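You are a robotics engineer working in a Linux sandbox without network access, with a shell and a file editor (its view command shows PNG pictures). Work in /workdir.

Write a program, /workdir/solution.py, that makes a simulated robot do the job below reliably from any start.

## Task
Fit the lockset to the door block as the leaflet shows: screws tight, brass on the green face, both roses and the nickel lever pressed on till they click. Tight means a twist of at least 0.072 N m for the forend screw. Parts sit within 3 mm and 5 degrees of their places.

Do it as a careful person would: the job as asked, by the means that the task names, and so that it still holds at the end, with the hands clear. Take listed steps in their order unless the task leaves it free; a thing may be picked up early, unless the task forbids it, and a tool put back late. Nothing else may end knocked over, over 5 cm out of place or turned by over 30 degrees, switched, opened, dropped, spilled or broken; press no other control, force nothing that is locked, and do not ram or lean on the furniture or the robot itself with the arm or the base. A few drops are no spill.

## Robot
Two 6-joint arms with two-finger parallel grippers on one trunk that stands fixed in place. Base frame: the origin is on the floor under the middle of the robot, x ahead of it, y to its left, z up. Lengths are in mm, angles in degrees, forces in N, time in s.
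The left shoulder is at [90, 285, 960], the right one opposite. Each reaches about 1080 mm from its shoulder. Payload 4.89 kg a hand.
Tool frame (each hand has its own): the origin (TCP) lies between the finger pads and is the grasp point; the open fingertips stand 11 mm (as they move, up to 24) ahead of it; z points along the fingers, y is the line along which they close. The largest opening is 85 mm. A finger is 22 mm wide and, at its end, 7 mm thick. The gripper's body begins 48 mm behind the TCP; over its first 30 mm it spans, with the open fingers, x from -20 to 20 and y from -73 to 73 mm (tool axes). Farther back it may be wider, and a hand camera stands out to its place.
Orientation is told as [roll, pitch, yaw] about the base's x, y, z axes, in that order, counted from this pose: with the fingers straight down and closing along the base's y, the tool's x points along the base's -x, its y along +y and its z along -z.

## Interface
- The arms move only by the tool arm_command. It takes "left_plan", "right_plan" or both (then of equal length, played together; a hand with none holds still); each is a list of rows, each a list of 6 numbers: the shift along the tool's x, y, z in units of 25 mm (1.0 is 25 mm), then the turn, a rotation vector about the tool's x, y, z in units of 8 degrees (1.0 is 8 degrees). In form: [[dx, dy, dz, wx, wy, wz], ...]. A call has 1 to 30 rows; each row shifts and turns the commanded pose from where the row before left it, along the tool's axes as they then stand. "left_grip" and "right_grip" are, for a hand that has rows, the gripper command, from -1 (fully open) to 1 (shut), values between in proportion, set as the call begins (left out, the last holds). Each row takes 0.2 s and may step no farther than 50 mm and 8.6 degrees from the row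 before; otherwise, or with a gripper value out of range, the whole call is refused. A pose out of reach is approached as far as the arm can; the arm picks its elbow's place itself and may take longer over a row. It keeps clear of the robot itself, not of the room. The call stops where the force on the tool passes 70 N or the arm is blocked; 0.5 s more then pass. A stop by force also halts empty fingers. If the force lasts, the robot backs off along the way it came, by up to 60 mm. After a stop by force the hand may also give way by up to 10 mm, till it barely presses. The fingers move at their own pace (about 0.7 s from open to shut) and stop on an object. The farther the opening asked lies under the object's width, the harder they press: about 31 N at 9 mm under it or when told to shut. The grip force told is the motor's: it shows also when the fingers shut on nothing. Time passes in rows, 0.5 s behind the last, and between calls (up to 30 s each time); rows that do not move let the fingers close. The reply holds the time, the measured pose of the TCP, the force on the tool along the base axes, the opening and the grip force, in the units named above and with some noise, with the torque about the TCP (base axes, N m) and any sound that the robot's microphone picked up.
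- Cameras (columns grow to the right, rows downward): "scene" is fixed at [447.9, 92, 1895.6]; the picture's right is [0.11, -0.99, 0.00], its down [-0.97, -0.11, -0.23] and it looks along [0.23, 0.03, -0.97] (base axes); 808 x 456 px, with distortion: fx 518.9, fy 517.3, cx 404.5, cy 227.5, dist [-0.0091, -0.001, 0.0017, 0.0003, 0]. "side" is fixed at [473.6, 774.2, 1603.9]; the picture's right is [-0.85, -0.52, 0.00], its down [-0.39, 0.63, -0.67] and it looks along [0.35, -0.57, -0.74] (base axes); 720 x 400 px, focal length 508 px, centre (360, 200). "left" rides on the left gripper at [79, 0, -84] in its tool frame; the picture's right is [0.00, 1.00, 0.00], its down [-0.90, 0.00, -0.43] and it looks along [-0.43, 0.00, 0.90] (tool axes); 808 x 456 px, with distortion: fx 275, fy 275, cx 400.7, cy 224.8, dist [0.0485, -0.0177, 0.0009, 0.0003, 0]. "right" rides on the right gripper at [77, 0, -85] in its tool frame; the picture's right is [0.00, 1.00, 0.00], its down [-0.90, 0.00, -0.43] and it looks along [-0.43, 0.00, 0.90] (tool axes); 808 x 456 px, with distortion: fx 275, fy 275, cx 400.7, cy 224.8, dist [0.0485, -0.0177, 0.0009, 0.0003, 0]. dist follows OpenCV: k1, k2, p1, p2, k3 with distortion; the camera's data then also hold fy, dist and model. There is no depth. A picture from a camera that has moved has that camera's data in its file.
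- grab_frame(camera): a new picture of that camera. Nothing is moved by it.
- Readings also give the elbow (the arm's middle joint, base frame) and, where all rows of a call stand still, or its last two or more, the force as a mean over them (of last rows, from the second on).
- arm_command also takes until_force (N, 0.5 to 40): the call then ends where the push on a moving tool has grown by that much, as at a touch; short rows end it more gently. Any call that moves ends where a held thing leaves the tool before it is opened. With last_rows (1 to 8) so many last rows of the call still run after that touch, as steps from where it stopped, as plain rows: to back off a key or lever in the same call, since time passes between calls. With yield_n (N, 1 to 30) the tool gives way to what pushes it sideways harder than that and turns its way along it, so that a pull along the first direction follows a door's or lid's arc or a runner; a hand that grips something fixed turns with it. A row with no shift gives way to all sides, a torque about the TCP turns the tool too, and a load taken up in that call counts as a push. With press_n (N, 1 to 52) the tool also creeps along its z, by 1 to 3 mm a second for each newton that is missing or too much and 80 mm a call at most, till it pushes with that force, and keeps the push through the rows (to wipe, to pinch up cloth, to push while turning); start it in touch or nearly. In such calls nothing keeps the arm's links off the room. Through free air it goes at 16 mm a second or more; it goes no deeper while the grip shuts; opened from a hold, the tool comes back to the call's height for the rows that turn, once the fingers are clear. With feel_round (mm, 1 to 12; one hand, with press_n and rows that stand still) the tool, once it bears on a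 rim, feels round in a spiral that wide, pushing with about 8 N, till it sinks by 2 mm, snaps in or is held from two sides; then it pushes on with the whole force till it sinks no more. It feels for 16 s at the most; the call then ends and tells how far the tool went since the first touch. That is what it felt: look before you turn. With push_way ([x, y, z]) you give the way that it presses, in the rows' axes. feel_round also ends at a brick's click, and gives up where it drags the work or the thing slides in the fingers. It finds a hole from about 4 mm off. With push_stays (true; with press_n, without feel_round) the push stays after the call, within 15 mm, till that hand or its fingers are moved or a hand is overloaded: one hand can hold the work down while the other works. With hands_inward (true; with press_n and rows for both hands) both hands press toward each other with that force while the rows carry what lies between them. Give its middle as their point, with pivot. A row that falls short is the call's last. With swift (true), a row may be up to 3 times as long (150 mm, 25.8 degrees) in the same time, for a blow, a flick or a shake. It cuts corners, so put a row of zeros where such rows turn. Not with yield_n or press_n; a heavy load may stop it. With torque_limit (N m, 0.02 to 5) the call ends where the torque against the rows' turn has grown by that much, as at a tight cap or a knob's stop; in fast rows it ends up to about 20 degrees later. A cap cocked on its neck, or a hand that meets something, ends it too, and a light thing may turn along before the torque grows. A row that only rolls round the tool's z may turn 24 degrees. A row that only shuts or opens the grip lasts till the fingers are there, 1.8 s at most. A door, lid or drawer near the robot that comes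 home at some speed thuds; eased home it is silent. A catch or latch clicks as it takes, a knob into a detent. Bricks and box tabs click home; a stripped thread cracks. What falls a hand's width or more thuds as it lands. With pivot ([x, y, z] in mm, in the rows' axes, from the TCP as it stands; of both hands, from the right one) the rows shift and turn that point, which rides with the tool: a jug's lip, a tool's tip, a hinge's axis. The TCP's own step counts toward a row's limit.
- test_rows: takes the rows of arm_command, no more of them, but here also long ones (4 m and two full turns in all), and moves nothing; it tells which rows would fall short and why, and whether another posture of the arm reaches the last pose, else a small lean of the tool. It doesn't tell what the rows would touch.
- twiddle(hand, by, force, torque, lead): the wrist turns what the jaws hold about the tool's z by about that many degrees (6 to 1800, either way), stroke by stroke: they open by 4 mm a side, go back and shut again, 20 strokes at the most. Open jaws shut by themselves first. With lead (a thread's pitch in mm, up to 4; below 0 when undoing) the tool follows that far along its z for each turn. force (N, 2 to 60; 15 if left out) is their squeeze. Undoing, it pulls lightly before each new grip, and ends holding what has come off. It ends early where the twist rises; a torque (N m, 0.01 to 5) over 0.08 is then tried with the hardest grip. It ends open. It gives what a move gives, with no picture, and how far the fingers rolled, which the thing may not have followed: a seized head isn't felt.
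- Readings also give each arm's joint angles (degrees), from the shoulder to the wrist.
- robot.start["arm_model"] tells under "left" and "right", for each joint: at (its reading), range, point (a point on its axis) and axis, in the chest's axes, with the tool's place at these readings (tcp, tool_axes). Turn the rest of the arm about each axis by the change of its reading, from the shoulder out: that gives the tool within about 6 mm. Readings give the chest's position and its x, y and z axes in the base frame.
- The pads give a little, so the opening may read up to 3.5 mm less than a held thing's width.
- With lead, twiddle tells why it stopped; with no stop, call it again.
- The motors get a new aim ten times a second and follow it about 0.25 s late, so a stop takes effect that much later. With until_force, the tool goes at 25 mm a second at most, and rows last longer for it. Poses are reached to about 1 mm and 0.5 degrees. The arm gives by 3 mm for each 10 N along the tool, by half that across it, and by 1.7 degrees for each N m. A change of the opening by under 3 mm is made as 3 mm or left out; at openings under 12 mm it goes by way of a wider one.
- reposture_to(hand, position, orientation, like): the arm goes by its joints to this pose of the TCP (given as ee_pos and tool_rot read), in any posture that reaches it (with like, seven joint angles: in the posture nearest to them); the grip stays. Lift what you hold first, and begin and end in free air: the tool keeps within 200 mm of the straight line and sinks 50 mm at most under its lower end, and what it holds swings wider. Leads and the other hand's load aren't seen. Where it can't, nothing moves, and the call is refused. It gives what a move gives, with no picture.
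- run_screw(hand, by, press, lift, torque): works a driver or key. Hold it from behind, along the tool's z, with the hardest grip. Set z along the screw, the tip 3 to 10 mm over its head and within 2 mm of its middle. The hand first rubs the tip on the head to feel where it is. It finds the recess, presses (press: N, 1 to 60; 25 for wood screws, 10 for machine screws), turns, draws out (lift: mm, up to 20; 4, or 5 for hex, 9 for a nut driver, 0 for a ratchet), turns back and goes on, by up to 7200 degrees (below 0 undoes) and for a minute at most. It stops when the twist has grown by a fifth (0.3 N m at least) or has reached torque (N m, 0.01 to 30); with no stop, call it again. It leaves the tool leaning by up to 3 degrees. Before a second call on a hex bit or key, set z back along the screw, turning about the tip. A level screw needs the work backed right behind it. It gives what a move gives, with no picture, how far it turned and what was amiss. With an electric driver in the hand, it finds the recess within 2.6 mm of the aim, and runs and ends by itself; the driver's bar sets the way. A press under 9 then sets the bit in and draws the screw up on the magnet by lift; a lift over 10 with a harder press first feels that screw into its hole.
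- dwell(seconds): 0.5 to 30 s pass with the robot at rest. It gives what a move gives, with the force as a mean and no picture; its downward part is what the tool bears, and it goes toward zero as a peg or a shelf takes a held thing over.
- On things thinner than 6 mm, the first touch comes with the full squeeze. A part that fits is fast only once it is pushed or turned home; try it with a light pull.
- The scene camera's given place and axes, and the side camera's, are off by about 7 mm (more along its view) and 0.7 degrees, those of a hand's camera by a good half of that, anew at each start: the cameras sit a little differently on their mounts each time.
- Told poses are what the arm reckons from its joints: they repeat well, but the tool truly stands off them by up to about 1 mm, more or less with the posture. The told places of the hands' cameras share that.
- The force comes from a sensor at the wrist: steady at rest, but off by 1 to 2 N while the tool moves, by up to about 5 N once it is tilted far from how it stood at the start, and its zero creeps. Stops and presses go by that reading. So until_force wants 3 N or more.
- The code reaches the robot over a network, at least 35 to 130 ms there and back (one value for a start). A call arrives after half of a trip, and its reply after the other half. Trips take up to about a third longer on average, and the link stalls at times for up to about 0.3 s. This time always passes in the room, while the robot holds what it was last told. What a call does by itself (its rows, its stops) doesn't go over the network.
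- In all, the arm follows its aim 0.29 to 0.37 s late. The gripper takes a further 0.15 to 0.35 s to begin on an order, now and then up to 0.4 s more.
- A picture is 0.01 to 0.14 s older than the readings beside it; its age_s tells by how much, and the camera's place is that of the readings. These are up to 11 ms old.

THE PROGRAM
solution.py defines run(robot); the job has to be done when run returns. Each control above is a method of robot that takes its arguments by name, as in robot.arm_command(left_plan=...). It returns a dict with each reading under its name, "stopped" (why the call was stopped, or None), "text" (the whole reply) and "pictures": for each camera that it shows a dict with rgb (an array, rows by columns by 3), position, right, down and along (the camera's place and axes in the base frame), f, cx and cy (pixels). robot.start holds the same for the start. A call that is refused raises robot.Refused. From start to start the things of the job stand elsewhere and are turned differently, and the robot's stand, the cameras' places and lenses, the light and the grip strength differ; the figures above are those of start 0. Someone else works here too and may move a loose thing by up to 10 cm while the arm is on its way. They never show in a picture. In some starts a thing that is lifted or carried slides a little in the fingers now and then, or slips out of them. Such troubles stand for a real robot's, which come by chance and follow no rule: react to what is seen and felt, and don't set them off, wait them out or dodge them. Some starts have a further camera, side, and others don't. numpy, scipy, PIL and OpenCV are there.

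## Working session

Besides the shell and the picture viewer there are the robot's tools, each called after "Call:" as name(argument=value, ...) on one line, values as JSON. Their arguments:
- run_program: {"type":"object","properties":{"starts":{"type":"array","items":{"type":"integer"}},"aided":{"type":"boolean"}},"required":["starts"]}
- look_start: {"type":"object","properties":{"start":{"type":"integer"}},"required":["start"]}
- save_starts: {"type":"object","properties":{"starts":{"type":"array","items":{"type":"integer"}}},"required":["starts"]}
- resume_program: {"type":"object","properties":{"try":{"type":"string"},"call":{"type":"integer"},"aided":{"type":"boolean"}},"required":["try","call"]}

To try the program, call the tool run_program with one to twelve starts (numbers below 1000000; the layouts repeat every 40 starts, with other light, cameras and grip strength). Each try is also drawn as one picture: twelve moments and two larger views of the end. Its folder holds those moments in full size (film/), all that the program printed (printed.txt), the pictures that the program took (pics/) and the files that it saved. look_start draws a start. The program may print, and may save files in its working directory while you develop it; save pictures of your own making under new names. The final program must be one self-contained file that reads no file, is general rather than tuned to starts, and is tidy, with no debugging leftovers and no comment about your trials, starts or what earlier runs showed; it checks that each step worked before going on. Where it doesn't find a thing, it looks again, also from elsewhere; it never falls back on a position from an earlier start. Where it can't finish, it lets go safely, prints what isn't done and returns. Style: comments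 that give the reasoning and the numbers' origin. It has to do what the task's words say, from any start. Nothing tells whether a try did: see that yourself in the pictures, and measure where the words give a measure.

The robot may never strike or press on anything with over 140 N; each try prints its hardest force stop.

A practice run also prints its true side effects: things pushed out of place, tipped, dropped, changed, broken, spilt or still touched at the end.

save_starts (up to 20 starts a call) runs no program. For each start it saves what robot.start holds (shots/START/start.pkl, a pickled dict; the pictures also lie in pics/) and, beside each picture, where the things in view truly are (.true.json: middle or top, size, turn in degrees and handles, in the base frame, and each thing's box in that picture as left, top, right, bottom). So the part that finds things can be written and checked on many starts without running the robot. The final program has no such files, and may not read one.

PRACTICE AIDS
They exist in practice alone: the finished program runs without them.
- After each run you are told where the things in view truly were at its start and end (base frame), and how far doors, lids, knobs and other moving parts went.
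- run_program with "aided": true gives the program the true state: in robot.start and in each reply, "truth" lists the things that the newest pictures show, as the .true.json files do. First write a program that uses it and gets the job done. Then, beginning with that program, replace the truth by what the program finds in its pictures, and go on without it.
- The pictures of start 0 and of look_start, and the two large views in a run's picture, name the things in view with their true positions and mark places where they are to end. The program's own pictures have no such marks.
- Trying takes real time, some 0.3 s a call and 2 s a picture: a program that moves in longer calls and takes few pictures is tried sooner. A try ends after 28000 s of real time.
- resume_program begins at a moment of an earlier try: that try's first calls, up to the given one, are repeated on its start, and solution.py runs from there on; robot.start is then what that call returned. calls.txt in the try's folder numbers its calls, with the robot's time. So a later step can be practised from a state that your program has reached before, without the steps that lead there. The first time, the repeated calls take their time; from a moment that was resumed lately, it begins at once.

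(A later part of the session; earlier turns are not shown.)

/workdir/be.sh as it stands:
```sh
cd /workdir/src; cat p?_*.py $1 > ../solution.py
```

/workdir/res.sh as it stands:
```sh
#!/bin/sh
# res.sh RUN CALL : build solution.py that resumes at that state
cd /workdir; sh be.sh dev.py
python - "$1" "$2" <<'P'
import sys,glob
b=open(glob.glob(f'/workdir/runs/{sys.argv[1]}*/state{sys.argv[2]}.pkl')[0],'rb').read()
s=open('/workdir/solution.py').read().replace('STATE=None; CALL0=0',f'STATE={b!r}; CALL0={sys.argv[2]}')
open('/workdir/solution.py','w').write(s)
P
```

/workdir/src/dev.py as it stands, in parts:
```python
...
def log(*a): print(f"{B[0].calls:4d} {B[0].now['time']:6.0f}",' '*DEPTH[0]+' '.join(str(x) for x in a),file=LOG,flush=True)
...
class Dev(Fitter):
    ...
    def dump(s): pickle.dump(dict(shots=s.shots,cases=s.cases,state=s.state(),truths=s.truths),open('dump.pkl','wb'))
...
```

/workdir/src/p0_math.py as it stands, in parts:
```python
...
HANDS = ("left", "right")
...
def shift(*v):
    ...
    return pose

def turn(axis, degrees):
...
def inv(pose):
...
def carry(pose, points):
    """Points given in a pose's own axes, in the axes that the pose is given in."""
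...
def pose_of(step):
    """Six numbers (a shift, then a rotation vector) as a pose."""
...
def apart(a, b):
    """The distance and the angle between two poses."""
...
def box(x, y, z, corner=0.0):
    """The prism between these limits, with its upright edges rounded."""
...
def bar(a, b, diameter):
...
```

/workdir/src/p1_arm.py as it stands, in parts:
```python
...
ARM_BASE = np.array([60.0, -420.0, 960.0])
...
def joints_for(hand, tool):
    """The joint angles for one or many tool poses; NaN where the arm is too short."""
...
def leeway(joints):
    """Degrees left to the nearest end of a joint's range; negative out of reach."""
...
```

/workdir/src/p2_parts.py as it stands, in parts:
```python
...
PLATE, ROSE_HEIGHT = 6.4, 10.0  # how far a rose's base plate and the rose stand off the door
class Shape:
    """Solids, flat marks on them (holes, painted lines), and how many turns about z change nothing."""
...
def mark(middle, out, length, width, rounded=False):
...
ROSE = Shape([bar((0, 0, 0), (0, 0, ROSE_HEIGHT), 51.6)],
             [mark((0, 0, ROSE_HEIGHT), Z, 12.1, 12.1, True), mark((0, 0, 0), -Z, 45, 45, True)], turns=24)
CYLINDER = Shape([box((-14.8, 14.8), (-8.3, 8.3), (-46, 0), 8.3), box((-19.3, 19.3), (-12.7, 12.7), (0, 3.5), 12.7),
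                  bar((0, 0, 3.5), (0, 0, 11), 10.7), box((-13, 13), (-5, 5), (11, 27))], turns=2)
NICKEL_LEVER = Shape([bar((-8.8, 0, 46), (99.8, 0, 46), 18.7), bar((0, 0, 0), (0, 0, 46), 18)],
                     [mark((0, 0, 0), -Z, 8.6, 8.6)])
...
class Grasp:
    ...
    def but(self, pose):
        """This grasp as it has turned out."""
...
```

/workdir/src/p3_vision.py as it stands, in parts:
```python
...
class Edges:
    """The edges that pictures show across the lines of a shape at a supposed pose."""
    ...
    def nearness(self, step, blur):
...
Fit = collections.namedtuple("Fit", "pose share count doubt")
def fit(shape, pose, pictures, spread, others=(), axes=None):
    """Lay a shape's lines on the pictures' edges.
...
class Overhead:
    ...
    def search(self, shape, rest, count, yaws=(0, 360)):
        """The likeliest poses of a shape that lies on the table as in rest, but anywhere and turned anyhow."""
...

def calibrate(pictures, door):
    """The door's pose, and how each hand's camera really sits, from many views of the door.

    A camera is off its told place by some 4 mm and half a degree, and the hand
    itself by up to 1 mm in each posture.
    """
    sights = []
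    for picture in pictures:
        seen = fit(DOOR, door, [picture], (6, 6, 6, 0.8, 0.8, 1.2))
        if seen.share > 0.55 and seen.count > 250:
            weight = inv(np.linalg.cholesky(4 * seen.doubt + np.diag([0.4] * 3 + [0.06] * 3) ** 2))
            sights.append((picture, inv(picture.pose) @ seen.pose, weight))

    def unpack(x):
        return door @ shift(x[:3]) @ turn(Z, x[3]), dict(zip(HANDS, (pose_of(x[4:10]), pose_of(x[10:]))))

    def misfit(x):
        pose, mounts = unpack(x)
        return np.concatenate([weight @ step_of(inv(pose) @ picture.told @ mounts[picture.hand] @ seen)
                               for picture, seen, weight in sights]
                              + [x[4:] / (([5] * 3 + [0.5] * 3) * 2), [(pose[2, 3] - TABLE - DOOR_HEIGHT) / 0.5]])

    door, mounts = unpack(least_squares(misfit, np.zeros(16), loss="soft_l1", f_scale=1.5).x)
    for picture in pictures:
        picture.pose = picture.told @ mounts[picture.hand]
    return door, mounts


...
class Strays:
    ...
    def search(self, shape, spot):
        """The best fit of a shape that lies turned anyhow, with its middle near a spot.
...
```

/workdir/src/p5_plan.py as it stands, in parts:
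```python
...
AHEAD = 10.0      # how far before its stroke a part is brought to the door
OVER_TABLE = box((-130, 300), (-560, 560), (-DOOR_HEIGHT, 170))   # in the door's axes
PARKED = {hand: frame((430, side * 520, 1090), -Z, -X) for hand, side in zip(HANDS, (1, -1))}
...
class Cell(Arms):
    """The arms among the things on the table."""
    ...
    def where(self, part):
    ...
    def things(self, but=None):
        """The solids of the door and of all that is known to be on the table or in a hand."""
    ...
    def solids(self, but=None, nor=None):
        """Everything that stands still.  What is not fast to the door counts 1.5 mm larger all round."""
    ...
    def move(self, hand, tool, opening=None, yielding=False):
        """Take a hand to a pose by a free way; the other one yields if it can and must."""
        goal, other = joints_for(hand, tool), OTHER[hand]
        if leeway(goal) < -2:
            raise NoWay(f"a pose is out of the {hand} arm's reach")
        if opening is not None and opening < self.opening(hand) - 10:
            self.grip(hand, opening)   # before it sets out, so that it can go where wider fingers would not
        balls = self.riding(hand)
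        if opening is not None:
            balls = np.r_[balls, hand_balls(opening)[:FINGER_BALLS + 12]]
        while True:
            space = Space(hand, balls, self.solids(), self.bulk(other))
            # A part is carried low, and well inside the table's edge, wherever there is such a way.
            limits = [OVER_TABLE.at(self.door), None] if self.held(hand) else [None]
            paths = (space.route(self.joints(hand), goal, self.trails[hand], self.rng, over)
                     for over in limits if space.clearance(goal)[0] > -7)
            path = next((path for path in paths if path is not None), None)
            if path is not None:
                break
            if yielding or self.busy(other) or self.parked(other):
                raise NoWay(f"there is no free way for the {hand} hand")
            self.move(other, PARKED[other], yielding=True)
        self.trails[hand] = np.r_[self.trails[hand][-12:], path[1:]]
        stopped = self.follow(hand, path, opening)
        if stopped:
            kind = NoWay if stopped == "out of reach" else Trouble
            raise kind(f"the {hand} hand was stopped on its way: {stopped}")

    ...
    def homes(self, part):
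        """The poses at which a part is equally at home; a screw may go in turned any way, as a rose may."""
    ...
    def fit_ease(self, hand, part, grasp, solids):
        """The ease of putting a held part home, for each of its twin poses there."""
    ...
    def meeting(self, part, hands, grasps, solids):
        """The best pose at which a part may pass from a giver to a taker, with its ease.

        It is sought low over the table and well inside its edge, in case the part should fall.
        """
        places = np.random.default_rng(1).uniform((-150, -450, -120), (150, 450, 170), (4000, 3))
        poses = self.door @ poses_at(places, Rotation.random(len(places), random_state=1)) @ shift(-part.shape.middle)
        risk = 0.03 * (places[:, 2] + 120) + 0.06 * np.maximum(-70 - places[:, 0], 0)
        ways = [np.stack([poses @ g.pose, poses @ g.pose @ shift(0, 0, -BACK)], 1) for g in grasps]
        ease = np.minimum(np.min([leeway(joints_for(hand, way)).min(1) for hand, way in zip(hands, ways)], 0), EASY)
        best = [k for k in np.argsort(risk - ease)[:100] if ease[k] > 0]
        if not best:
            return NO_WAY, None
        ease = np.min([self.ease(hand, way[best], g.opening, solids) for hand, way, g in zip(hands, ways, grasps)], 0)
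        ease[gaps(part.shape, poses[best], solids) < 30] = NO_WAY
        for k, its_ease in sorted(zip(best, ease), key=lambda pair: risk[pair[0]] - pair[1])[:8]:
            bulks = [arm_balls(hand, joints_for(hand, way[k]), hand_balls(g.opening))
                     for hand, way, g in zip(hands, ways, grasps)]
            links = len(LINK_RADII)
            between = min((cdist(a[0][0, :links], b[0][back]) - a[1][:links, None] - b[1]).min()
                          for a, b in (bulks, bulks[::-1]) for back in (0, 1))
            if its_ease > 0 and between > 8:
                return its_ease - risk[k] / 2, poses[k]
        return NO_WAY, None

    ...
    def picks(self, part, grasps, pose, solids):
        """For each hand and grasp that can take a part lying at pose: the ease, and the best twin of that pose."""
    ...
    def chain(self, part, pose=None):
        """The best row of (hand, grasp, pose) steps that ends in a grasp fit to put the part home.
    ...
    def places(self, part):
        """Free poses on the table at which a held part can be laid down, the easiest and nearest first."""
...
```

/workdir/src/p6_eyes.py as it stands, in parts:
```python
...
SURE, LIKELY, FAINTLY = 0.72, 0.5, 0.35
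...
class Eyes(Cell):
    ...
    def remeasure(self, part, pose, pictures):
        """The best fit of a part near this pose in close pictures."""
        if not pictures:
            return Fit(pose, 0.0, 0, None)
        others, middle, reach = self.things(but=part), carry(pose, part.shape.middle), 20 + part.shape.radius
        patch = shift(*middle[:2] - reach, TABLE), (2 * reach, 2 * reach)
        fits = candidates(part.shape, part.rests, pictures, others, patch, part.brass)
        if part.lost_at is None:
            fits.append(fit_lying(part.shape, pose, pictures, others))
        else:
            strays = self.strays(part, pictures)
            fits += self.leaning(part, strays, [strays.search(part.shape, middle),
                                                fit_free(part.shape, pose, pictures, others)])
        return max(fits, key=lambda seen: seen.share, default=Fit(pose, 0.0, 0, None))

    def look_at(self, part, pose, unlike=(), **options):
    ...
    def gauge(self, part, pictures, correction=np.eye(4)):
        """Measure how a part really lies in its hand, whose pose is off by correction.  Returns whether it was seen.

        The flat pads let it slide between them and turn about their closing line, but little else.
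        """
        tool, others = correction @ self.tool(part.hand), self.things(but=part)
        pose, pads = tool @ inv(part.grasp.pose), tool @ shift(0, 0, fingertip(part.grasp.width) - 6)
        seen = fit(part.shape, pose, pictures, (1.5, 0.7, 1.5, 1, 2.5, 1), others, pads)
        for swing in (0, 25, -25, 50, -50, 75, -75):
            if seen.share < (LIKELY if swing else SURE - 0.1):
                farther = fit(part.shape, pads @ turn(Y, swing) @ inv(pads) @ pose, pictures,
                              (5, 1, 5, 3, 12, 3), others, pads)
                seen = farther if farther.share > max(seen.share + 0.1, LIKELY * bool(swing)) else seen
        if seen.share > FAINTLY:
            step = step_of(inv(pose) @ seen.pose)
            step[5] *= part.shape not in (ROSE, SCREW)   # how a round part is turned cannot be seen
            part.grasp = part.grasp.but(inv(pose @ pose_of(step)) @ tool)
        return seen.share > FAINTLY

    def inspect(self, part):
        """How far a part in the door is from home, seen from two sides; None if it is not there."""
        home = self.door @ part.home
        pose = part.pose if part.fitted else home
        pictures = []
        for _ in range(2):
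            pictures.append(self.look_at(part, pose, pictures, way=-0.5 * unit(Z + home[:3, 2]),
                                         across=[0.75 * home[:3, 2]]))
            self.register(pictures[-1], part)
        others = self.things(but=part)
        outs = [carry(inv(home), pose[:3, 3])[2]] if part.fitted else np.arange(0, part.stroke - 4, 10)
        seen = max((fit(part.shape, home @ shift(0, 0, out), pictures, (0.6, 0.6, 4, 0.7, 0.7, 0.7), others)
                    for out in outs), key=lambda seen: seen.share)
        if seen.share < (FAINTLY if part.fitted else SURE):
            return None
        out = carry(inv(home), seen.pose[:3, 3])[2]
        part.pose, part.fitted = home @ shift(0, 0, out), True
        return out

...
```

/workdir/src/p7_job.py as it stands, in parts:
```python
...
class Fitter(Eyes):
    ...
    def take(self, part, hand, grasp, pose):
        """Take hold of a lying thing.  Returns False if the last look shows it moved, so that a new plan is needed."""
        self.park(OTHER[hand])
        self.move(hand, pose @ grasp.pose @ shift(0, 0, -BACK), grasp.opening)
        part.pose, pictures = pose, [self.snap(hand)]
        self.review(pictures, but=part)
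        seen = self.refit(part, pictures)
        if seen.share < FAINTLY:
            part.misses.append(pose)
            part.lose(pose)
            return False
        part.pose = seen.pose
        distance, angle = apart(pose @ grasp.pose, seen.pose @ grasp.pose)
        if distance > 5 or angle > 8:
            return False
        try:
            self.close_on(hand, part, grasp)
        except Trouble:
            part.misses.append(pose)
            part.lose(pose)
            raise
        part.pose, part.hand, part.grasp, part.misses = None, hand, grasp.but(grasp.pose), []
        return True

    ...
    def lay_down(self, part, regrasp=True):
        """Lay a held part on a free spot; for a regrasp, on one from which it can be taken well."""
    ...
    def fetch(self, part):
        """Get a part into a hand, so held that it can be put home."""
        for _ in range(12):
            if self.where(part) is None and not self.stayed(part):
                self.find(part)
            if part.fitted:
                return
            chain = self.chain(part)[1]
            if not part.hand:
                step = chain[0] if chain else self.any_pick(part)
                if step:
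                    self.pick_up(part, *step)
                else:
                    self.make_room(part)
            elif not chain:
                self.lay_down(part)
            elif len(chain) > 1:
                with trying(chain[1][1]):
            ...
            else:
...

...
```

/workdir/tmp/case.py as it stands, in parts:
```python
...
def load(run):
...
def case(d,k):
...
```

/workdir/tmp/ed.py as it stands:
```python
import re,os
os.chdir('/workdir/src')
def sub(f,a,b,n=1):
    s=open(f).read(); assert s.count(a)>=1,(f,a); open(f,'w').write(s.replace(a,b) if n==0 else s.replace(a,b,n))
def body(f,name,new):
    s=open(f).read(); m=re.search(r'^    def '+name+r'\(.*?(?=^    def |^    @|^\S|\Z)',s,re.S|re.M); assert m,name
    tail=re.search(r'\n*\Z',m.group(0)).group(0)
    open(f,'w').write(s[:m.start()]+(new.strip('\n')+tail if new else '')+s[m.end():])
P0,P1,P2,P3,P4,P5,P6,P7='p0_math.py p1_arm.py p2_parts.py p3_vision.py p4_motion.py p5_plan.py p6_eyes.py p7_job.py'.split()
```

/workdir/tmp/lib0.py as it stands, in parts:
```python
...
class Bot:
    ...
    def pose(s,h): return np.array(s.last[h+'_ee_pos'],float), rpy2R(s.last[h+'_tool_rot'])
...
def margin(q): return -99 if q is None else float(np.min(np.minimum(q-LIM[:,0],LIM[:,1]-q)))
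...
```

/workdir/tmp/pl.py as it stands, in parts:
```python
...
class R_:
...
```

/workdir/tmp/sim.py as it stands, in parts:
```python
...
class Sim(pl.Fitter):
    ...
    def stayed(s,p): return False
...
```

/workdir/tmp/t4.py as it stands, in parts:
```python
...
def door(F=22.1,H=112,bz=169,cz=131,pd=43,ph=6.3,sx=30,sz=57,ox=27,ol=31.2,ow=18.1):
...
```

View /workdir/tmp/a.png

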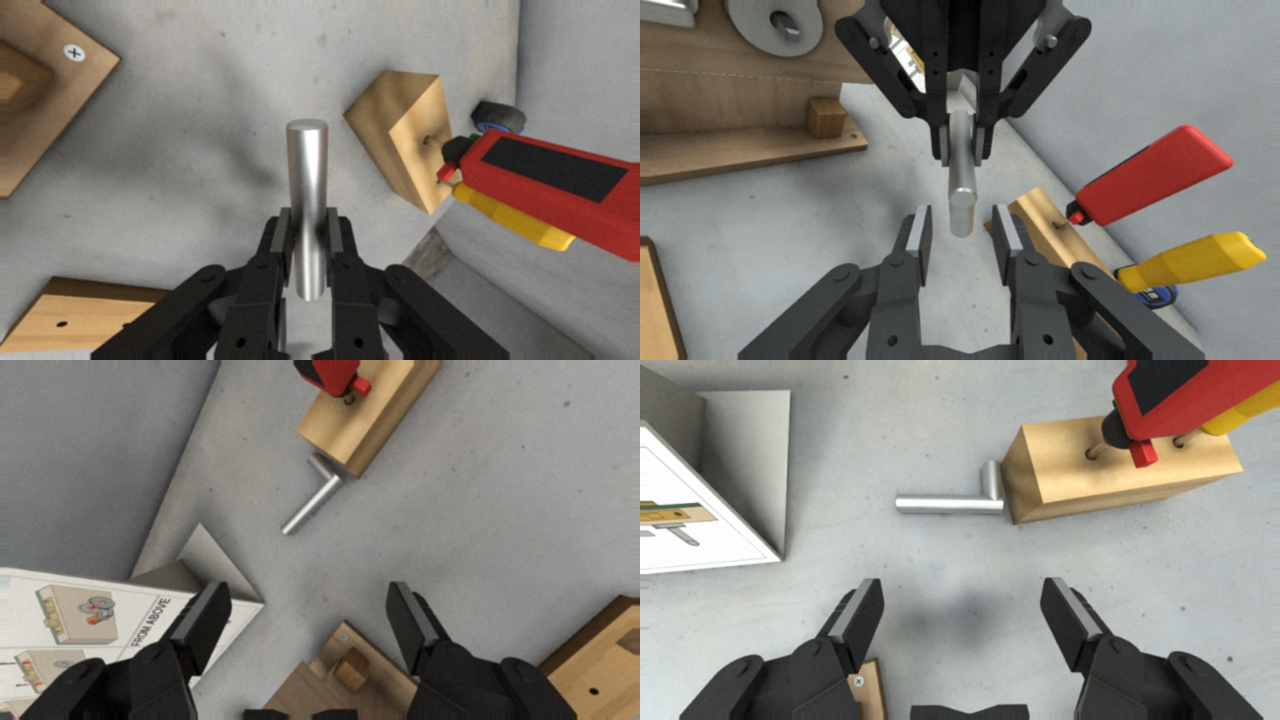

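```bash
cd /workdir; cp -r src src_bak15; cd tmp; cat > e15a.py <<'E'
from ed import *
sub(P2,'''             [mark((0, 0, ROSE_HEIGHT), Z, 12.1, 12.1, True), mark((0, 0, 0), -Z, 45, 45, True)], turns=24)
''','''             [mark((0, 0, ROSE_HEIGHT), Z, 12.1, 12.1, True), mark((0, 0, 0), -Z, 45, 45, True)], turns=24)
CUP = Shape(ROSE.solids, ROSE.marks[1:])   # a rose without its hole, which shows from both sides
BARE_PLATE = Shape([bar((0, 0, 0), (0, 0, PLATE), 43.2)], [mark((0, 0, PLATE), Z, 13, 13, True)])
''')
sub(P3,'''def calibrate(pictures, door):''','''def facing(shape, pose, pictures, others, margin=0.0):
    """This pose, or that of a rose turned over if these close pictures speak for that by more than margin.

    Only the inner rim of its cup tells its sides apart.  Where that is, over 0.6 of
    its line lies on an edge; on the plain face, under 0.2.
    """
    def votes(pose):
        edges = Edges(CUP, pose, pictures, others, pose, np.ones(6), 5)
        return (edges.nearness(np.zeros(6), 1.0)[0].max(1) - 0.4).sum()

    over = pose @ shift(0, 0, ROSE_HEIGHT) @ turn(X, 180)
    return over if shape is ROSE and votes(over) > votes(pose) + margin else pose


def calibrate(pictures, door):''')
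sub(P6,'''        return max(fits, key=lambda seen: seen.share, default=Fit(pose, 0.0, 0, None))
''','''        seen = max(fits, key=lambda seen: seen.share, default=Fit(pose, 0.0, 0, None))
        return seen._replace(pose=facing(part.shape, seen.pose, pictures, others))
''')
sub(P6,'''            part.grasp = part.grasp.but(inv(pose @ pose_of(step)) @ tool)
''','''            part.grasp = part.grasp.but(inv(facing(part.shape, pose @ pose_of(step), pictures, others, 5)) @ tool)
''')
sub(P6,'''        if seen.share < (FAINTLY if part.fitted else SURE):
            return None
''','''        # At an empty place up to 0.36 of a part's lines lie on edges, and at a bare plate more of a rose's.
        least = 0.42 if part.fitted else SURE
        if part.shape is ROSE:
            least = max(least, fit(BARE_PLATE, home, pictures, (0.6, 0.6, 0.6, 0.7, 0.7, 0.7), others).share)
        if seen.share < least:
            return None
''')
sub(P7,'''        part.pose = seen.pose
        distance, angle = apart(pose @ grasp.pose, seen.pose @ grasp.pose)
''','''        part.pose = facing(part.shape, seen.pose, pictures, self.things(but=part))
        distance, angle = apart(pose @ grasp.pose, part.pose @ grasp.pose)
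''')
E
python e15a.py; cd ..; sh be.sh e_0.py; python tmp/lint.py; cat tmp/v.py | head -40; cat tmp/nw.py; cat tmp/r1.py
```

```text
unused top run
unused local clearance {'fingers'}
0 2545 ', ".join(left) + "." if left else "The lockset is fitted.")\n'
import glob,pickle,time,sys,json
for f in ('p0_math','p1_arm','p2_parts','p3_vision'):
    exec(compile(open(f'/workdir/src/{f}.py').read(),f'/workdir/src/{f}.py','exec'))
import os
if os.path.exists("/workdir/tmp/a.png"): os.remove("/workdir/tmp/a.png")
np.set_printoptions(precision=2,suppress=True,linewidth=200)
def tool_of(r,h):
    pose = shift(r[h + "_ee_pos"]); pose[:3, :3] = Rotation.from_euler("xyz", r[h + "_tool_rot"], degrees=True).as_matrix() @ TOOL_DOWN; return pose
S0=pickle.load(open('/workdir/shots/0/start.pkl','rb'))
MOUNT0={h:inv(tool_of(S0,h))@frame(S0['pictures'][h]['position'],S0['pictures'][h]['along'],S0['pictures'][h]['right']) for h in HANDS}
CAL0={h:pose_of(np.r_[c[3:],c[:3]]) for h,c in pickle.load(open('/workdir/tmp/cal0.pkl','rb')).items()}
def old(n,opening=85):
    a,b=n.split('/'); r=pickle.load(open(f'/workdir/runs/{a}_start0/{b}.pkl','rb'))
    h,shot=list(r['pictures'].items())[0]
    p=Picture(h,shot,[]); p.tool=p.told@inv(MOUNT0[h]); p.robot_solids=[s.at(p.tool) for s in hand_solids(opening)]; p.pose=p.told@CAL0[h]; p.truth=r.get('truth'); return p
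def survey(k):
    out,truth=pickle.load(open(glob.glob(f'/workdir/runs/02[78]_start{k}/survey.pkl')[0],'rb'))
    ps=[]
    for h,shot,T,oj in out:
        sol=arm_solids(h,joints_for(h,T),T,85)+arm_solids(OTHER[h],oj,forward(OTHER[h],oj)[1][0],85)
        ps.append(Picture(h,shot,sol))
    return ps,truth
def bgr(p): return np.uint8(np.clip(cv2.cvtColor(p.lab,cv2.COLOR_Lab2BGR)*255,0,255))
def draw(p,things,others=(),scale=3,size=None,margin=15,tag=''):
    """things: [(thing,pose,colour)]"""
    eye=p.pose[:3,3]; allp=[]
    for t,pose,c in things:
        pts=p.lines(t,pose,list(others))[0]; k=slice(None)
        allp.append((p.project(pts[k])[0],c))
    a=np.concatenate([x for x,c in allp])
    if len(a)==0: a=np.array([[0,0],p.size])
    lo=np.maximum(a.min(0)-margin,0).astype(int); hi=np.minimum(a.max(0)+margin,p.size).astype(int)
    if size: scale=min(size[0]/(hi-lo)[0],size[1]/(hi-lo)[1])
    im=cv2.warpAffine(bgr(p),np.float32([[scale,0,-lo[0]*scale],[0,scale,-lo[1]*scale]]),size or tuple(((hi-lo)*scale).astype(int)),flags=cv2.INTER_CUBIC)
    for x,c in allp:
        for u in (x-lo)*scale: cv2.circle(im,tuple(np.int32(u*8)),8,c,-1,cv2.LINE_AA,3)
    cv2.putText(im,tag,(3,14),0,0.5,(255,0,255),1)
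    return im
def grid(ims,cols,out='/workdir/tmp/a.png'):
    H=max(i.shape[0] for i in ims);W=max(i.shape[1] for i in ims)
from case import *
import pl
for f in ('p4_motion','p5_plan'): exec(compile(open(f'/workdir/src/{f}.py').read(),f'/workdir/src/{f}.py','exec'))
def rebuild(run,k):
    d=load(run); st=d['state']; b=Cell(pl.R_(k)); b.door=st['door']; b.unknown=0
    for p,v in zip(b.parts+b.furniture,st['parts']): p.pose,p.fitted,p.fast,p.lost_at=v
    return d,st,b
def settool(b,h,T,op):
    j=joints_for(h,T); b.now=dict(b.now); b.now[h+'_ee_pos']=T[:3,3]; b.now[h+'_tool_rot']=Rotation.from_matrix(T[:3,:3]@TOOL_DOWN).as_euler('xyz',degrees=True); b.now[h+'_joint angles']=np.insert(j,2,0); b.now[h+'_opening']=op
if __name__=='__main__':
    d,st,b=rebuild('057_start7',7)
    for n,op in ((79,85),(80,18.7)):
        p=pic(d,n); settool(b,p.hand,p.told@inv(st['lenses'][p.hand]),op); print(p.hand,b.joints(p.hand),b.tool(p.hand)[:3,3],b.tool(p.hand)[:3,2])
    sp=Space('left',b.riding('left'),b.solids(),b.bulk('right'))
    a,g=b.joints('left'),joints_for('left',PARKED['left']); print(g,sp.clearance(np.array([a,g])))
    print(sp.clearance(np.linspace(a,g,20)))
    print(sp.route(a,g,a[None])); print(sp.route(g,a,a[None]))
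    c,r=arm_balls('left',a,b.riding('left')); S=b.solids(); D=np.array([Solids([s]).distance(c[0])-r for s in S]); D[:,:7]=99; print(np.unravel_index(D.argmin(),D.shape),D.min()); o=b.bulk('right'); E=cdist(c[0],o[:,:3])-o[:,3]-r[:,None]; print(E.min(),np.unravel_index(E.argmin(),E.shape))
from case import *
FLIP=shift(0,0,ROSE_HEIGHT)@turn(X,180)
def ring(pose,ps,ot,dia=45):
    up=pose if pose[2,2]<0 else pose@FLIP     # cup-up hypothesis
    S=Shape(ROSE.solids,[]); 
    class R: solids=[]; marks=[mark((0,0,0),-Z,dia,dia,True)]; at=staticmethod(lambda p:[])
    E=Edges(R,up,ps,ot,up,np.ones(6),5)
    return E.nearness(np.zeros(6),1.0)[0].max(1).mean() if len(E.at) else -1,len(E.at)
out=[]
for f in sorted(glob.glob('/workdir/runs/0[78]*/dump.pkl')):
    run=f.split('/')[-2]; d=load(run)
    for k,c in enumerate(d['cases']):
        if c['kind']=='refit' and 'rose' in c['part'] and len(c['pics'])==1 and c['share']>0.5:
            c,sh,ps,ot=case(d,k); dist=np.linalg.norm(ps[0].pose[:3,3]-c['fit'][:3,3])
            if dist<200 and len(sh.marks)==2:
                r,n=ring(c['fit'],ps,ot); out.append((r,n,run,k,c['part'],round(c['share'],2),'up' if c['fit'][2,2]<0 else 'down',round(dist)))
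pickle.dump(out,open('r1.pkl','wb'))
for kind in ('up','down'):
  for part in ('nickel rose','brass rose'):
    v=sorted(o for o in out if o[6]==kind and o[4]==part and o[1]>25); print(kind,part,len(v),np.percentile([o[0] for o in v],[0,5,25,50,75,95,100]) if v else '')
    for o in (v[:3] if kind=='up' else v[-7:]): print('   %.2f'%o[0],*o[1:])
```

```bash
cd /workdir/tmp; cat > r4.py <<'E'
from case import *
n=0
for f in sorted(glob.glob('/workdir/runs/0[78]*/dump.pkl')):
    run=f.split('/')[-2]; d=load(run)
    for k,c in enumerate(d['cases']):
        if c['kind'] in('refit','gauge') and 'rose' in c['part'] and len(c['pics']) and c['share']>0.35:
            c,sh,ps,ot=case(d,k); dist=min(np.linalg.norm(p.pose[:3,3]-c['fit'][:3,3]) for p in ps)
            if dist<200:
                n+=1; p=facing(ROSE,c['fit'],ps,ot,5*(c['kind']=='gauge'))
                if p is not c['fit']: print(run,k,c['kind'],c['part'],round(c['share'],2),len(ps),round(dist),'up' if c['fit'][2,2]<0 else 'down')
print(n)
E
time python r4.py
```

```text
070_start25 41 refit nickel rose 0.36 1 96 up
077_start3 12 refit nickel rose 0.39 1 179 up
085_start141 38 gauge nickel rose 0.7 2 124 down
372
real	0m21.061s
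user	0m22.750s
sys	0m1.877s
```

```bash
cd /workdir/tmp; cat > c1.py <<'E'
from nw import *
st=pickle.load(open('/workdir/runs/085_start149/state776.pkl','rb')); d=load('085_start149')
b=Cell(pl.R_(29)); b.door=st['door']; b.unknown=0
for p,v in zip(b.parts+b.furniture,st['parts']): p.pose,p.fitted,p.fast,p.lost_at=v
P=b.parts[4]; print(b.door[:3,3],b.door[:3,0],P.pose[:3,3]); sol=b.solids(but=P)
pk=b.picks(P,P.grasps,P.pose,sol)
for (h,g),(e,_) in pk.items():
    fe=b.fit_ease(h,P,g,sol).max() if g.fits else None
    print(h,'w%.0f'%g.width,g.pose[:3,2].round(2),g.fits,'pick %.1f'%e,'fit',fe,'cost %.1f'%g.cost)
print()
for h in HANDS:
  for g in P.grasps:
    if g.fits:
        fe=b.fit_ease(h,P,g,sol)
        if fe.max()>0:
            H=b.homes(P)[fe.argmax()]; j=joints_for(h,np.array([H@shift(0,0,o)@g.pose for o in (60,3)])); print(h,'w%.0f'%g.width,g.pose[:3,2].round(2),'%.1f'%fe.max(),j.round(),leeway(j))
E
python c1.py
```

```text
[821.05  80.97 899.9 ] [ 1. -0.  0.] [696.27 133.88 765.19]
left w28 [ 0.   -0.82 -0.57] True pick 14.8 fit -99.0 cost 1.4
left w28 [ 0.   -0.64 -0.77] True pick 20.1 fit -99.0 cost 1.0
left w28 [ 0.   -0.42 -0.91] True pick 1.2 fit -99.0 cost 0.6
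left w28 [ 0.    0.42 -0.91] True pick 1.2 fit -99.0 cost 0.6
left w28 [ 0.    0.64 -0.77] True pick 20.1 fit -99.0 cost 1.0
left w28 [ 0.    0.82 -0.57] True pick 22.0 fit -99.0 cost 1.4
left w28 [ 0.    0.94 -0.34] True pick 22.0 fit 3.3550976831265036 cost 1.8
left w10 [ 0.82  0.   -0.57] True pick 22.0 fit -99.0 cost 3.4
left w10 [ 0.64  0.   -0.77] True pick 22.0 fit -99.0 cost 3.0
left w10 [ 0.42  0.   -0.91] True pick 22.0 fit -99.0 cost 2.6
left w10 [-0.42  0.   -0.91] True pick 10.0 fit -99.0 cost 2.6
left w10 [-0.64  0.   -0.77] True pick 19.4 fit -99.0 cost 3.0
left w10 [-0.82  0.   -0.57] True pick 15.6 fit -99.0 cost 3.4
left w17 [-0.77  0.   -0.64] False pick 17.7 fit None cost 1.0
right w10 [ 0.82  0.   -0.57] True pick 14.8 fit -99.0 cost 3.4
right w10 [ 0.64  0.   -0.77] True pick 22.0 fit -99.0 cost 3.0
right w10 [ 0.42  0.   -0.91] True pick 22.0 fit -99.0 cost 2.6
right w10 [-0.42  0.   -0.91] True pick 10.0 fit -99.0 cost 2.6
right w10 [-0.64  0.   -0.77] True pick 22.0 fit -99.0 cost 3.0
right w10 [-0.82  0.   -0.57] True pick 14.8 fit -99.0 cost 3.4

left w28 [ 0.   -0.94 -0.34] 3.4 [[ 28.  74.  13.  77. 108. -61.]
 [ 24.  63.  35.  90. 108. -64.]] [ 3.36 25.26]
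left w28 [ 0.    0.94 -0.34] 3.4 [[ 28.  74.  13.  77. 108. 119.]
 [ 24.  63.  35.  90. 108. 116.]] [ 3.36 25.26]
right w28 [ 0.   -0.94 -0.34] 22.0 [[ 13.  50.  64. 118.  71. 104.]
 [ 17.  54.  57. 117.  71. 108.]] [53.83 47.28]
right w28 [ 0.   -0.82 -0.57] 22.0 [[  9.  49.  70. 126.  55. 100.]
 [ 13.  52.  65. 127.  56. 105.]] [43.45 43.98]
right w28 [ 0.   -0.64 -0.77] 22.0 [[  5.  51.  75. 132.  40.  98.]
 [  9.  54.  71. 135.  41. 104.]] [28.25 28.86]
right w28 [ 0.   -0.42 -0.91] 13.1 [[  2.  55.  77. 137.  25.  95.]
 [  7.  58.  73. 145.  26. 105.]] [13.09 13.79]
right w28 [ 0.   -0.21 -0.98] 0.0 [[  1.  60.  77. 141.  12.  94.]
 [  5.  65.  71. 160.  13. 114.]] [0.03 1.1 ]
right w28 [ 0.    0.21 -0.98] 0.0 [[  1.  60.  77. 141.  12. -86.]
 [  5.  65.  71. 160.  13. -66.]] [0.03 1.1 ]
right w28 [ 0.    0.42 -0.91] 13.1 [[  2.  55.  77. 137.  25. -85.]
 [  7.  58.  73. 145.  26. -75.]] [13.09 13.79]
right w28 [ 0.    0.64 -0.77] 22.0 [[  5.  51.  75. 132.  40. -82.]
 [  9.  54.  71. 135.  41. -76.]] [28.25 28.86]
right w28 [ 0.    0.82 -0.57] 22.0 [[  9.  49.  70. 126.  55. -80.]
 [ 13.  52.  65. 127.  56. -75.]] [43.45 43.98]
right w28 [ 0.    0.94 -0.34] 22.0 [[ 13.  50.  64. 118.  71. -76.]
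 [ 17.  54.  57. 117.  71. -72.]] [53.83 47.28]
```

```bash
cd /workdir/tmp; cat > sl.py <<'E'
import glob,re,numpy as np
rows=[]
for f in sorted(glob.glob('/workdir/runs/0[5678]*/log.txt')):
    L=open(f).read().split('\n')
    for i,l in enumerate(L):
        if 'SLIP?' in l:
            m=re.findall(r'\[([^\]]*)\]',l)
            try: p=np.array(m[0].split(),float); q=np.array(m[1].split(),float)
            except Exception: continue
            name=None;ctx=[]
            for l2 in L[i+1:i+6]:
                mm=re.search(r'! (\w+) the (.*) has slipped',l2)
                if mm: name=mm.group(2); ctx.append(mm.group(1))
            if not name: continue
            for l2 in L[i+1:i+200]:
                mm=re.search(r'seek '+name+r' \d+ \[([^\]]*)\]',l2)
                if mm:
                    r=np.array(mm.group(1).split(),float); rows.append((np.linalg.norm((r-p)[:2]),f.split('/')[-2],name,'/'.join(ctx[:2]),p.round(),q.round(),(r-p).round())); break
                if 'SLIP' in l2: break
for r in sorted(rows,key=lambda r:r[0]): print('%.0f'%r[0],*r[1:])
E
python sl.py | cut -c1-170
```

```text
1 082_start120 brass rose fit_part [825. 496. 787.] [  54.  366. -114.] [ -0.  -0. -56.]
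1 082_start120 brass rose fit_part [834. 541. 787.] [  64.  412. -114.] [  0.   1. -58.]
1 082_start120 brass rose fit_part [838. 527. 787.] [  67.  397. -114.] [  1.  -0. -56.]
1 082_start120 brass rose lay_down/fit_part [863. 515. 777.] [  93.  386. -124.] [  1.  -1. -47.]
1 082_start120 brass rose lay_down/fit_part [834. 542. 772.] [  63.  412. -129.] [  1.  -0. -41.]
2 068_start22 brass rose fit_part [668. 423. 792.] [-102.  393. -108.] [  2.   2. -72.]
2 079_start112 brass rose fit_part [828. 674. 792.] [ 108.  343. -109.] [ -2.   0. -71.]
2 085_start147 brass rose fit_part [677. 498. 791.] [ -43.  467. -109.] [  2.   1. -71.]
3 079_start102 brass rose fit_part [669. 421. 793.] [-103.  392. -109.] [  2.   1. -72.]
3 082_start120 brass rose lay_down/fit_part [851. 544. 776.] [  80.  414. -125.] [ -3.   1. -45.]
4 077_start4 brass rose fit_part [886. 354. 792.] [ 116.  273. -108.] [  3.   2. -71.]
4 079_start104 nickel rose fit_part [736.  10. 791.] [  17. -120. -109.] [  1.   4. -71.]
6 083_start120 brass rose lay_down/fit_part [916. 227. 928.] [146.  97.  28.] [  -2.    6. -197.]
6 082_start120 brass rose lay_down/fit_part [868. 536. 768.] [  98.  407. -133.] [ -5.  -4. -37.]
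7 070_start25 thumbturn cylinder fit_part [625.  31. 848.] [-146.  -48.  -52.] [ -2.   7. -82.]
8 077_start3 thumbturn cylinder fit_part [ 761. -257.  850.] [  40. -287.  -51.] [  4.  -8. -83.]
12 068_start18 nickel lever hand_over/fit_part [725.  73. 884.] [  43. -166.  -17.] [  -5.  -10. -154.]
12 053_start8 thumbturn cylinder fit_part [ 771. -108.  844.] [ -50. -138.  -56.] [ 12.  -3. -78.]
14 078_start105 thumbturn cylinder fit_part [627.  29. 846.] [-142.  -51.  -54.] [ -5.  13. -79.]
20 078_start105 brass rose aim/insert [823. 315. 812.] [ 54. 235. -88.] [ 16.  11. -93.]
23 078_start100 nickel lever hand_over/fit_part [ 719. -160.  842.] [ -52. -239.  -58.] [-23.   6. -79.]
29 078_start105 near forend screw lay_down/fit_part [846.  -3. 845.] [ 77. -82. -55.] [  18.  -22. -120.]
29 084_start136 far forend screw lay_down/fit_part [ 829. -168.  851.] [  59. -148.  -50.] [  -6.   29. -126.]
30 082_start120 brass rose aim/insert [792. 218. 846.] [ 22.  88. -55.] [  23.   20. -114.]
34 084_start137 nickel rose aim/insert [802.  -6. 827.] [ 32. -84. -74.] [ -5.  33. -96.]
34 069_start30 brass rose aim/insert [825. 444. 815.] [ 55. 313. -85.] [ -3.  34. -96.]
35 085_start149 brass rose aim/insert [988. 203. 830.] [166. 122. -70.] [  35.   -3. -109.]
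37 068_start22 nickel rose aim/insert [784. -42. 845.] [ 14. -73. -55.] [-14.  34. -93.]
38 077_start4 nickel rose aim/insert [691. -91. 822.] [ -79. -172.  -79.] [-34. -17. -84.]
42 068_start20 nickel rose hand_over/fit_part [922.  27. 974.] [152. -53.  74.] [  17.  -39. -254.]
43 068_start20 nickel rose aim/insert [804.   7. 857.] [ 33. -73. -43.] [  15.  -41. -128.]
48 079_start119 brass rose aim/insert [789. 229. 852.] [ 69. 250. -49.] [ -18.   44. -131.]
51 069_start27 mortise lock aim/insert [734. 137. 968.] [ 14. 107.  67.] [ -51.   -0. -231.]
59 077_start8 brass rose aim/insert [848. 364. 817.] [ 28. 333. -83.] [ -9.  58. -97.]
63 083_start120 brass rose hand_over/fit_part [ 805.  238. 1016.] [ 35. 108. 115.] [  62.   12. -285.]
63 085_start147 thumbturn cylinder aim/insert [ 725. -121.  836.] [   5. -152.  -65.] [ -57.   27. -103.]
72 058_start4 thumbturn cylinder aim/insert [769. -50. 839.] [  -1. -130.  -62.] [  19.  -69. -105.]
72 070_start25 brass lever hand_over/fit_part [ 719. -226.  882.] [ -52. -306.  -17.] [  -2.  -72. -152.]
79 068_start18 nickel lever fit_part [493.  41. 792.] [ -99. -353. -109.] [ 79. -12. -62.]
80 077_start8 thumbturn cylinder aim/insert [ 878. -120.  918.] [  58. -150.   17.] [  71.   37. -184.]
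81 078_start102 thumbturn cylinder aim/insert [742. -91. 848.] [ -28. -120.  -54.] [   5.  -81. -114.]
82 077_start25 far forend screw aim/insert [ 916.    3. 1008.] [145. -76. 109.] [  75.  -34. -283.]
84 077_start3 nickel rose aim/insert [746. -37. 851.] [ 25. -68. -49.] [  81.  -23. -122.]
87 085_start141 nickel rose aim/insert [799. -89. 846.] [ 27. -69. -54.] [  86.  -18. -126.]
98 071_start36 far forend screw aim/insert [ 812. -147.  900.] [  41. -126.   -0.] [ -91.  -36. -174.]
111 077_start25 far forend screw aim/insert [ 981. -212.  976.] [ 210. -291.   76.] [   6. -111. -251.]
123 057_start8 nickel lever hand_over/fit_part [745. 209. 872.] [-75. 178. -28.] [ 107.   61. -142.]
130 069_start27 nickel lever aim/insert [ 873. -142.  972.] [ 153. -173.   71.] [-129.   13. -242.]
136 084_start137 nickel lever hand_over/fit_part [854.  28. 978.] [ 84. -50.  78.] [ 122.  -61. -248.]
164 085_start146 mortise lock aim/insert [ 746.  -69. 1020.] [-24.   1. 120.] [  44.  158. -288.]
172 084_start136 far forend screw aim/insert [882. -62. 971.] [111. -41.  71.] [ 161.   60. -246.]
180 085_start149 nickel lever grip/hand_over [921. -79. 853.] [ 100. -160.  -47.] [ 172.  -52. -123.]
186 077_start25 brass lever hand_over/fit_part [834. 169. 998.] [63. 89. 98.] [ 166.   83. -243.]
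```

```bash
cd /workdir/tmp; cat > e15b.py <<'E'
from ed import *
sub(P5,'''        It is sought low over the table and well inside its edge, in case the part should fall.
''','''        It is sought low over the table, well inside its edge and well within reach, in case the part should fall.
''')
sub(P5,'''        risk = 0.03 * (places[:, 2] + 120) + 0.06 * np.maximum(-70 - places[:, 0], 0)
''','''        far = cdist(carry(self.door, places)[:, :2], ARM_BASE[:2] * [[1, 1], [1, -1]]).min(1)
        risk = 0.03 * (places[:, 2] + 120) + 0.06 * (np.maximum(-70 - places[:, 0], 0) + np.maximum(far - 860, 0))
''')
sub(P5,'OVER_TABLE = box((-130, 300),','OVER_TABLE = box((-130, 180),')
sub(P5,'# A part is carried low, and well inside the table\'s edge, wherever there is such a way.','# A part is carried low, and over where it could be picked up again, wherever there is such a way.')
sub(P7,'''        for _ in range(12):
            if self.where(part) is None and not self.stayed(part):''','''        for count in range(12):
            if self.where(part) is None and not self.stayed(part):''')
sub(P7,'''            chain = self.chain(part)[1]
            if not part.hand:''','''            worth, chain = self.chain(part)
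            if not part.hand:''')
sub(P7,'''            elif not chain:
                self.lay_down(part)''','''            elif not chain or (not count and len(chain) > 1 and worth < -12):   # a fresh start beats awkward handovers
                self.lay_down(part)''')
E
python e15b.py; cd ..; sh be.sh e_0.py; python tmp/lint.py; cat tmp/sim.py | head -80
```

```text
unused top run
unused local clearance {'fingers'}
0 2546 ', ".join(left) + "." if left else "The lockset is fitted.")\n'
"""kinematic dry run of fetch() from random fallen poses"""
import sys,os
os.environ['OMP_NUM_THREADS']=os.environ['OPENBLAS_NUM_THREADS']='1'
from pl import *
import pl
for f in ('p6_eyes','p7_job'): exec(compile(open(f'/workdir/src/{f}.py').read(),f'/workdir/src/{f}.py','exec'),pl.__dict__)
from pl import *
class Sim(pl.Fitter):
    def __init__(s,r):
        s.T={h:PARKED[h] for h in HANDS}; s.op={h:85 for h in HANDS}; s.ev=[]
        Cell.__init__(s,r)
    def tool(s,h): return s.T[h].copy()
    def joints(s,h): return joints_for(h,s.T[h])
    def opening(s,h): return s.op[h]
    def play(s,h,poses,opening=None,**k):
        if len(poses):
            if leeway(joints_for(h,poses[-1]))<-3: s.ev.append('reach!'); return 'out of reach'
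            s.T[h]=poses[-1]
        if opening is not None: s.op[h]=opening
    def snap(s,h): return None
    def review(s,*a,**k): pass
    def gauge(s,*a): return True
    def refit(s,part,p): return Fit(part.pose,1,100,None)
    def locate(s,t): pass
    def find(s,part): part.pose=s.last; s.ev.append('find')
    def stayed(s,p): return False
    def close_on(s,h,part,g): s.T[h]=s.where(part)@g.pose; s.op[h]=g.width
    def put(s,part,pose):
        h,g=part.hand,part.grasp; s.T[h]=pose@g.pose; part.pose,part.hand=pose,None; s.last=pose; s.let_go(h,g); s.ev.append('put' if part in s.parts else 'slid')
    def pick_up(s,part,h,g,pose): s.ev.append('take'+h[0]); super().pick_up(part,h,g,pose)
    def hand_over(s,part,h,g,pose): s.ev.append('over'+h[0]); super().hand_over(part,h,g,pose)
def case(k,i,seed,verbose=False):
    C=pl.Cell; pl.Cell=Sim; b=setup(k); pl.Cell=C
    rng=np.random.default_rng([k,i,seed]); p=b.parts[i]; b.parts[7].fitters=('right',)
    if i>=6:
        blk=b.furniture[2]; goals,cost=b.near(blk.pose,160,3000); ok=gaps(blk.shape,goals,b.sweep(b.parts[6]))>7
        if gaps(blk.shape,blk.pose[None],b.sweep(b.parts[6]))[0]<3:
            ok&=gaps(blk.shape,goals,b.things(but=blk))>5; blk.pose=goals[ok][cost[ok].argmin()]
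    for q in b.parts[:i]: q.pose=b.homes(q)[0]; q.fitted=q.fast=True
    a,c=carry(p.pose,p.shape.middle),carry(b.door@p.home@shift(0,0,p.stroke),p.shape.middle)
    while True:
        spot=a+(c-a)*rng.choice([0,1,rng.uniform()])+rng.normal(0,45,3); spot[2]=720
        rest=p.rests[rng.integers(min(2,len(p.rests)))]
        if p.shape is CYLINDER: rest=p.rests[1]
        pose=shift(spot)@turn(Z,rng.uniform(0,360))@shift(*-carry(rest,p.shape.middle)[:2],0)@rest
        if (Solids(b.things(but=p)).distance(carry(pose,p.shape.balls[:,:3]))-p.shape.balls[:,3]).min()>0 and carry(inv(b.door),spot)[0]>-190: break
    p.pose=b.last=pose; t0=time.process_time(); ok=False; msgs=[]
    for n in range(4):
        try: b.fetch(p); b.present(p); ok=True; break
        except Trouble as e: msgs.append(str(e)); b.ev.append('!')
    print(k,i,seed,'OK' if ok else 'FAIL',carry(inv(b.door),spot)[:2].round(),'up' if pose[2,2]>0 else 'dn',' '.join(b.ev[:14]),len(b.ev),sorted(set(msgs)),f'{time.process_time()-t0:.0f}s',flush=True)
    return b,p,pose
if __name__=='__main__':
    for k in eval(sys.argv[1]):
        for i in eval(sys.argv[2]):
            for seed in eval(sys.argv[3]): case(k,i,seed)
```

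```bash
cd /workdir; sh res.sh 085_start141 698; echo ok
```

```text
ok
```

Call:
resume_program(try="085_start141", call=698, aided=true)

```text
start 141: the program ran to its end; ended at 2110 s after 237 calls; force stops 0; side effects: none; picture: runs/086_start141/film.png
truly, at the start (base frame, mm): mortise lock middle [845.0, 143.0, 780.0], turned -70.0 degrees; brass lever middle [664.0, 196.0, 729.0], turned 6.0 degrees; thumbturn cylinder middle [612.0, -132.0, 757.0], turned -49.0 degrees; forend screw middle [766.0, -496.0, 723.0], turned -71.0 degrees; forend screw middle [694.0, 96.0, 723.0], turned 94.0 degrees; brass rose middle [716.0, 377.0, 725.0], turned -8.0 degrees; nickel rose middle [957.0, -110.0, 725.0], turned 30.0 degrees; nickel lever middle [675.0, -360.0, 729.0], turned -77.0 degrees; drilled block middle [680.0, -200.0, 729.0], turned -90.0 degrees; electric cross screwdriver middle [880.0, -334.0, 879.0], turned -126.0 degrees; cross screwdriver middle [832.0, -402.0, 821.0], turned -126.0 degrees
truly, at the end (base frame, mm): mortise lock middle [770.0, -20.0, 869.0], turned -90.0 degrees; brass lever middle [800.0, -3.0, 797.0], turned -91.0 degrees; thumbturn cylinder middle [743.0, -33.0, 842.0], turned 90.0 degrees; forend screw middle [838.0, -20.0, 892.0], turned 49.0 degrees; forend screw middle [702.0, -20.0, 892.0], turned 108.0 degrees; brass rose middle [800.0, 7.0, 843.0], turned 0.0 degrees; nickel rose middle [800.0, -47.0, 843.0], turned -180.0 degrees; nickel lever middle [800.0, -81.0, 797.0], turned -13.0 degrees
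truly, parts that move: way bar (green end pushed in: it drives in; red: o slides from -5 (shut) to 5 (open) mm: 5 at the start, 5 to 5 on the way, 5 at the end; electric cross screwdriver shaft turns from 0 (shut) to 360 (open) degrees: -0 at the start, -0 to -0 on the way, -0 at the end
LEFT [] time 2109.9 calls 934 pics 54 cpu 31
OFF ['nickel leverE[1.8 1.7 0.9]'] grip 37.3 MB 265
```

```bash
cd /workdir; W=170 ./lg 086_start141 690 760 | head -30; sh res.sh 085_start149 776; echo ok
```

```text
 700 1540 > fit_part nickel rose
 704 1550 inspect c2 None 0.73 n164 [[883.0, -107.0, 725.0]]
 704 1550 stayed nickel rose = False
 704 1550 > find nickel rose
 711 1568 refit drilled block c3 [pic2r pic3r pic4r] Fit([681.5 -200.1 718.9] 0.84 n212) E[1.5 -0.1 -1.1]
 711 1568 refit thumbturn cylinder c4 [pic2r pic3r pic4r] Fit([612.8 -131.6 764.9] 0.66 n76) E[0.8 0.4 -1.1]
 715 1580 remeasure [885.1 -107.6 720.5] [pic5r pic6r] Fit([884.7 -107. 730.2] 0.82 n193) tilt 179.8 E[1.7 0. 0.2]
 715 1580 seek nickel rose 5 [884.7 -107. 730.2] E[1.7 0. 0.2]
 715 1580 chain -0.3 rl
 715 1580 > take nickel rose right G(w52 z[0.0, 0.0, 1.0] f0) [884.7 -107. 730.2]
 719 1592 refit slotted block c5 [pic7r] Fit([846.9 144. 719.8] 0.00 n0) E[1.8 1. -0.2]
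 719 1592 refit drilled block c6 [pic7r] Fit([679.9 -200.1 719.2] 0.95 n52) E[-0.1 -0.1 -0.8]
 719 1592 refit nickel rose c7 [pic7r] Fit([885.2 -107.2 730.6] 0.78 n198) E[2.3 -0.2 0.6]
 723 1600 chain -0.3 rl
 723 1600 > hand_over nickel rose left G(w52 z[0.77, 0.0, -0.64] f1) [637.4 384.3 852.5]
 725 1607 gauge c8 [pic8r] 0.84 n192 step [-0.4 1.6 0.7 0.4 0.7 0. ] rel [90.2 140.3 -427.1 -24.2 -116. 3.7] E[1.4 1.1 1.2]
 728 1612 gauge c9 [pic9r pic10l] 0.74 n307 step [0. 0.4 0.4 -0.7 -0.6 -0. ] rel [89.9 140.7 -427.1 -24.6 -116.6 3.1] E[1.2 1.3 0.8]
 733 1621 chain 9.7 l
 733 1621 > insert nickel rose
 740 1644 gauge c12 [pic11r pic12l] 0.75 n181 step [1.2 0.3 -1.9 -0.2 0.7 -0. ] rel [2.2 2.6 19.3 -0.5 1. -0.2] E[1.3 0.2 0.6]
 744 1655 * l [793.3 -69.1 850. ] F [1.5, 1.0, -0.8] T -0.05 op 51.1 TOUCH
 744 1655 push nickel rose [800.8 -40.5 843.2] 8 = 1.8
 745 1657 push nickel rose [800.8 -40.5 843.2] 24.0 = -2.8
 747 1660 > press_on nickel rose left 36.0
 750 1671 * l [792.5 -71.3 859.8] F [-0.2, -1.2, 0.2] T -0.09 op 22.2 TOUCH
 751 1673 * l [791.3 -68.8 860.5] F [9.2, -36.5, -2.8] T -0.54 op 22.6 heard: snap
 757 1687 inspect c15 0.4 0.45 n137 E[1.9 0.1 0.4] [[800.0, -47.0, 843.0]]
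 757 1687 > fit_part thumbturn cylinder
 757 1687 chain 21.0 r
 757 1687 > take thumbturn cylinder right G(w28 z[0.0, -0.64, -0.77] f1) [612.8 -131. 765. ]
ok
```

Call:
resume_program(try="085_start149", call=776, aided=true)

```text
start 149: the program ran to its end; ended at 2350 s after 316 calls; force stops 0; side effects: none; picture: runs/087_start149/film.png
truly, at the start (base frame, mm): mortise lock middle [892.0, 269.0, 780.0], turned -99.0 degrees; brass lever middle [717.0, 349.0, 729.0], turned -5.0 degrees; thumbturn cylinder middle [695.0, 132.0, 757.0], turned -130.0 degrees; forend screw middle [983.0, 42.0, 723.0], turned 148.0 degrees; forend screw middle [716.0, 205.0, 723.0], turned 84.0 degrees; brass rose middle [981.0, 162.0, 725.0], turned -161.0 degrees; nickel rose middle [893.0, 174.0, 725.0], turned -167.0 degrees; nickel lever middle [841.0, -295.0, 729.0], turned -127.0 degrees; drilled block middle [730.0, -100.0, 729.0], turned -90.0 degrees
truly, at the end (base frame, mm): mortise lock middle [820.0, 80.0, 869.0], turned -90.0 degrees; brass lever middle [850.0, 97.0, 797.0], turned -84.0 degrees; thumbturn cylinder middle [793.0, 67.0, 842.0], turned 90.0 degrees; forend screw middle [888.0, 80.0, 892.0], turned -161.0 degrees; forend screw middle [752.0, 80.0, 892.0], turned 123.0 degrees; brass rose middle [850.0, 107.0, 843.0], turned 0.0 degrees; nickel rose middle [850.0, 53.0, 843.0], turned 180.0 degrees; nickel lever middle [849.0, 19.0, 797.0], turned -177.0 degrees
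truly, parts that move: way bar (green end pushed in: it drives in; red: o slides from -5 (shut) to 5 (open) mm: 5 at the start, 5 to 5 on the way, 5 at the end; electric cross screwdriver shaft turns from 0 (shut) to 360 (open) degrees: -0 at the start, -0 to -0 on the way, -0 at the end
Trouble: the thumbturn cylinder is not so held that it can be put home.
Trouble: the thumbturn cylinder has slipped out of the left hand.
Trouble: the thumbturn cylinder is not so held that it can be put home.
Trouble: the nickel lever has slipped out of the right hand.
LEFT [] time 2349.5 calls 1091 pics 79 cpu 60
OFF ['nickel leverE[2.  2.1 0.4]'] grip 38.5 MB 370
```

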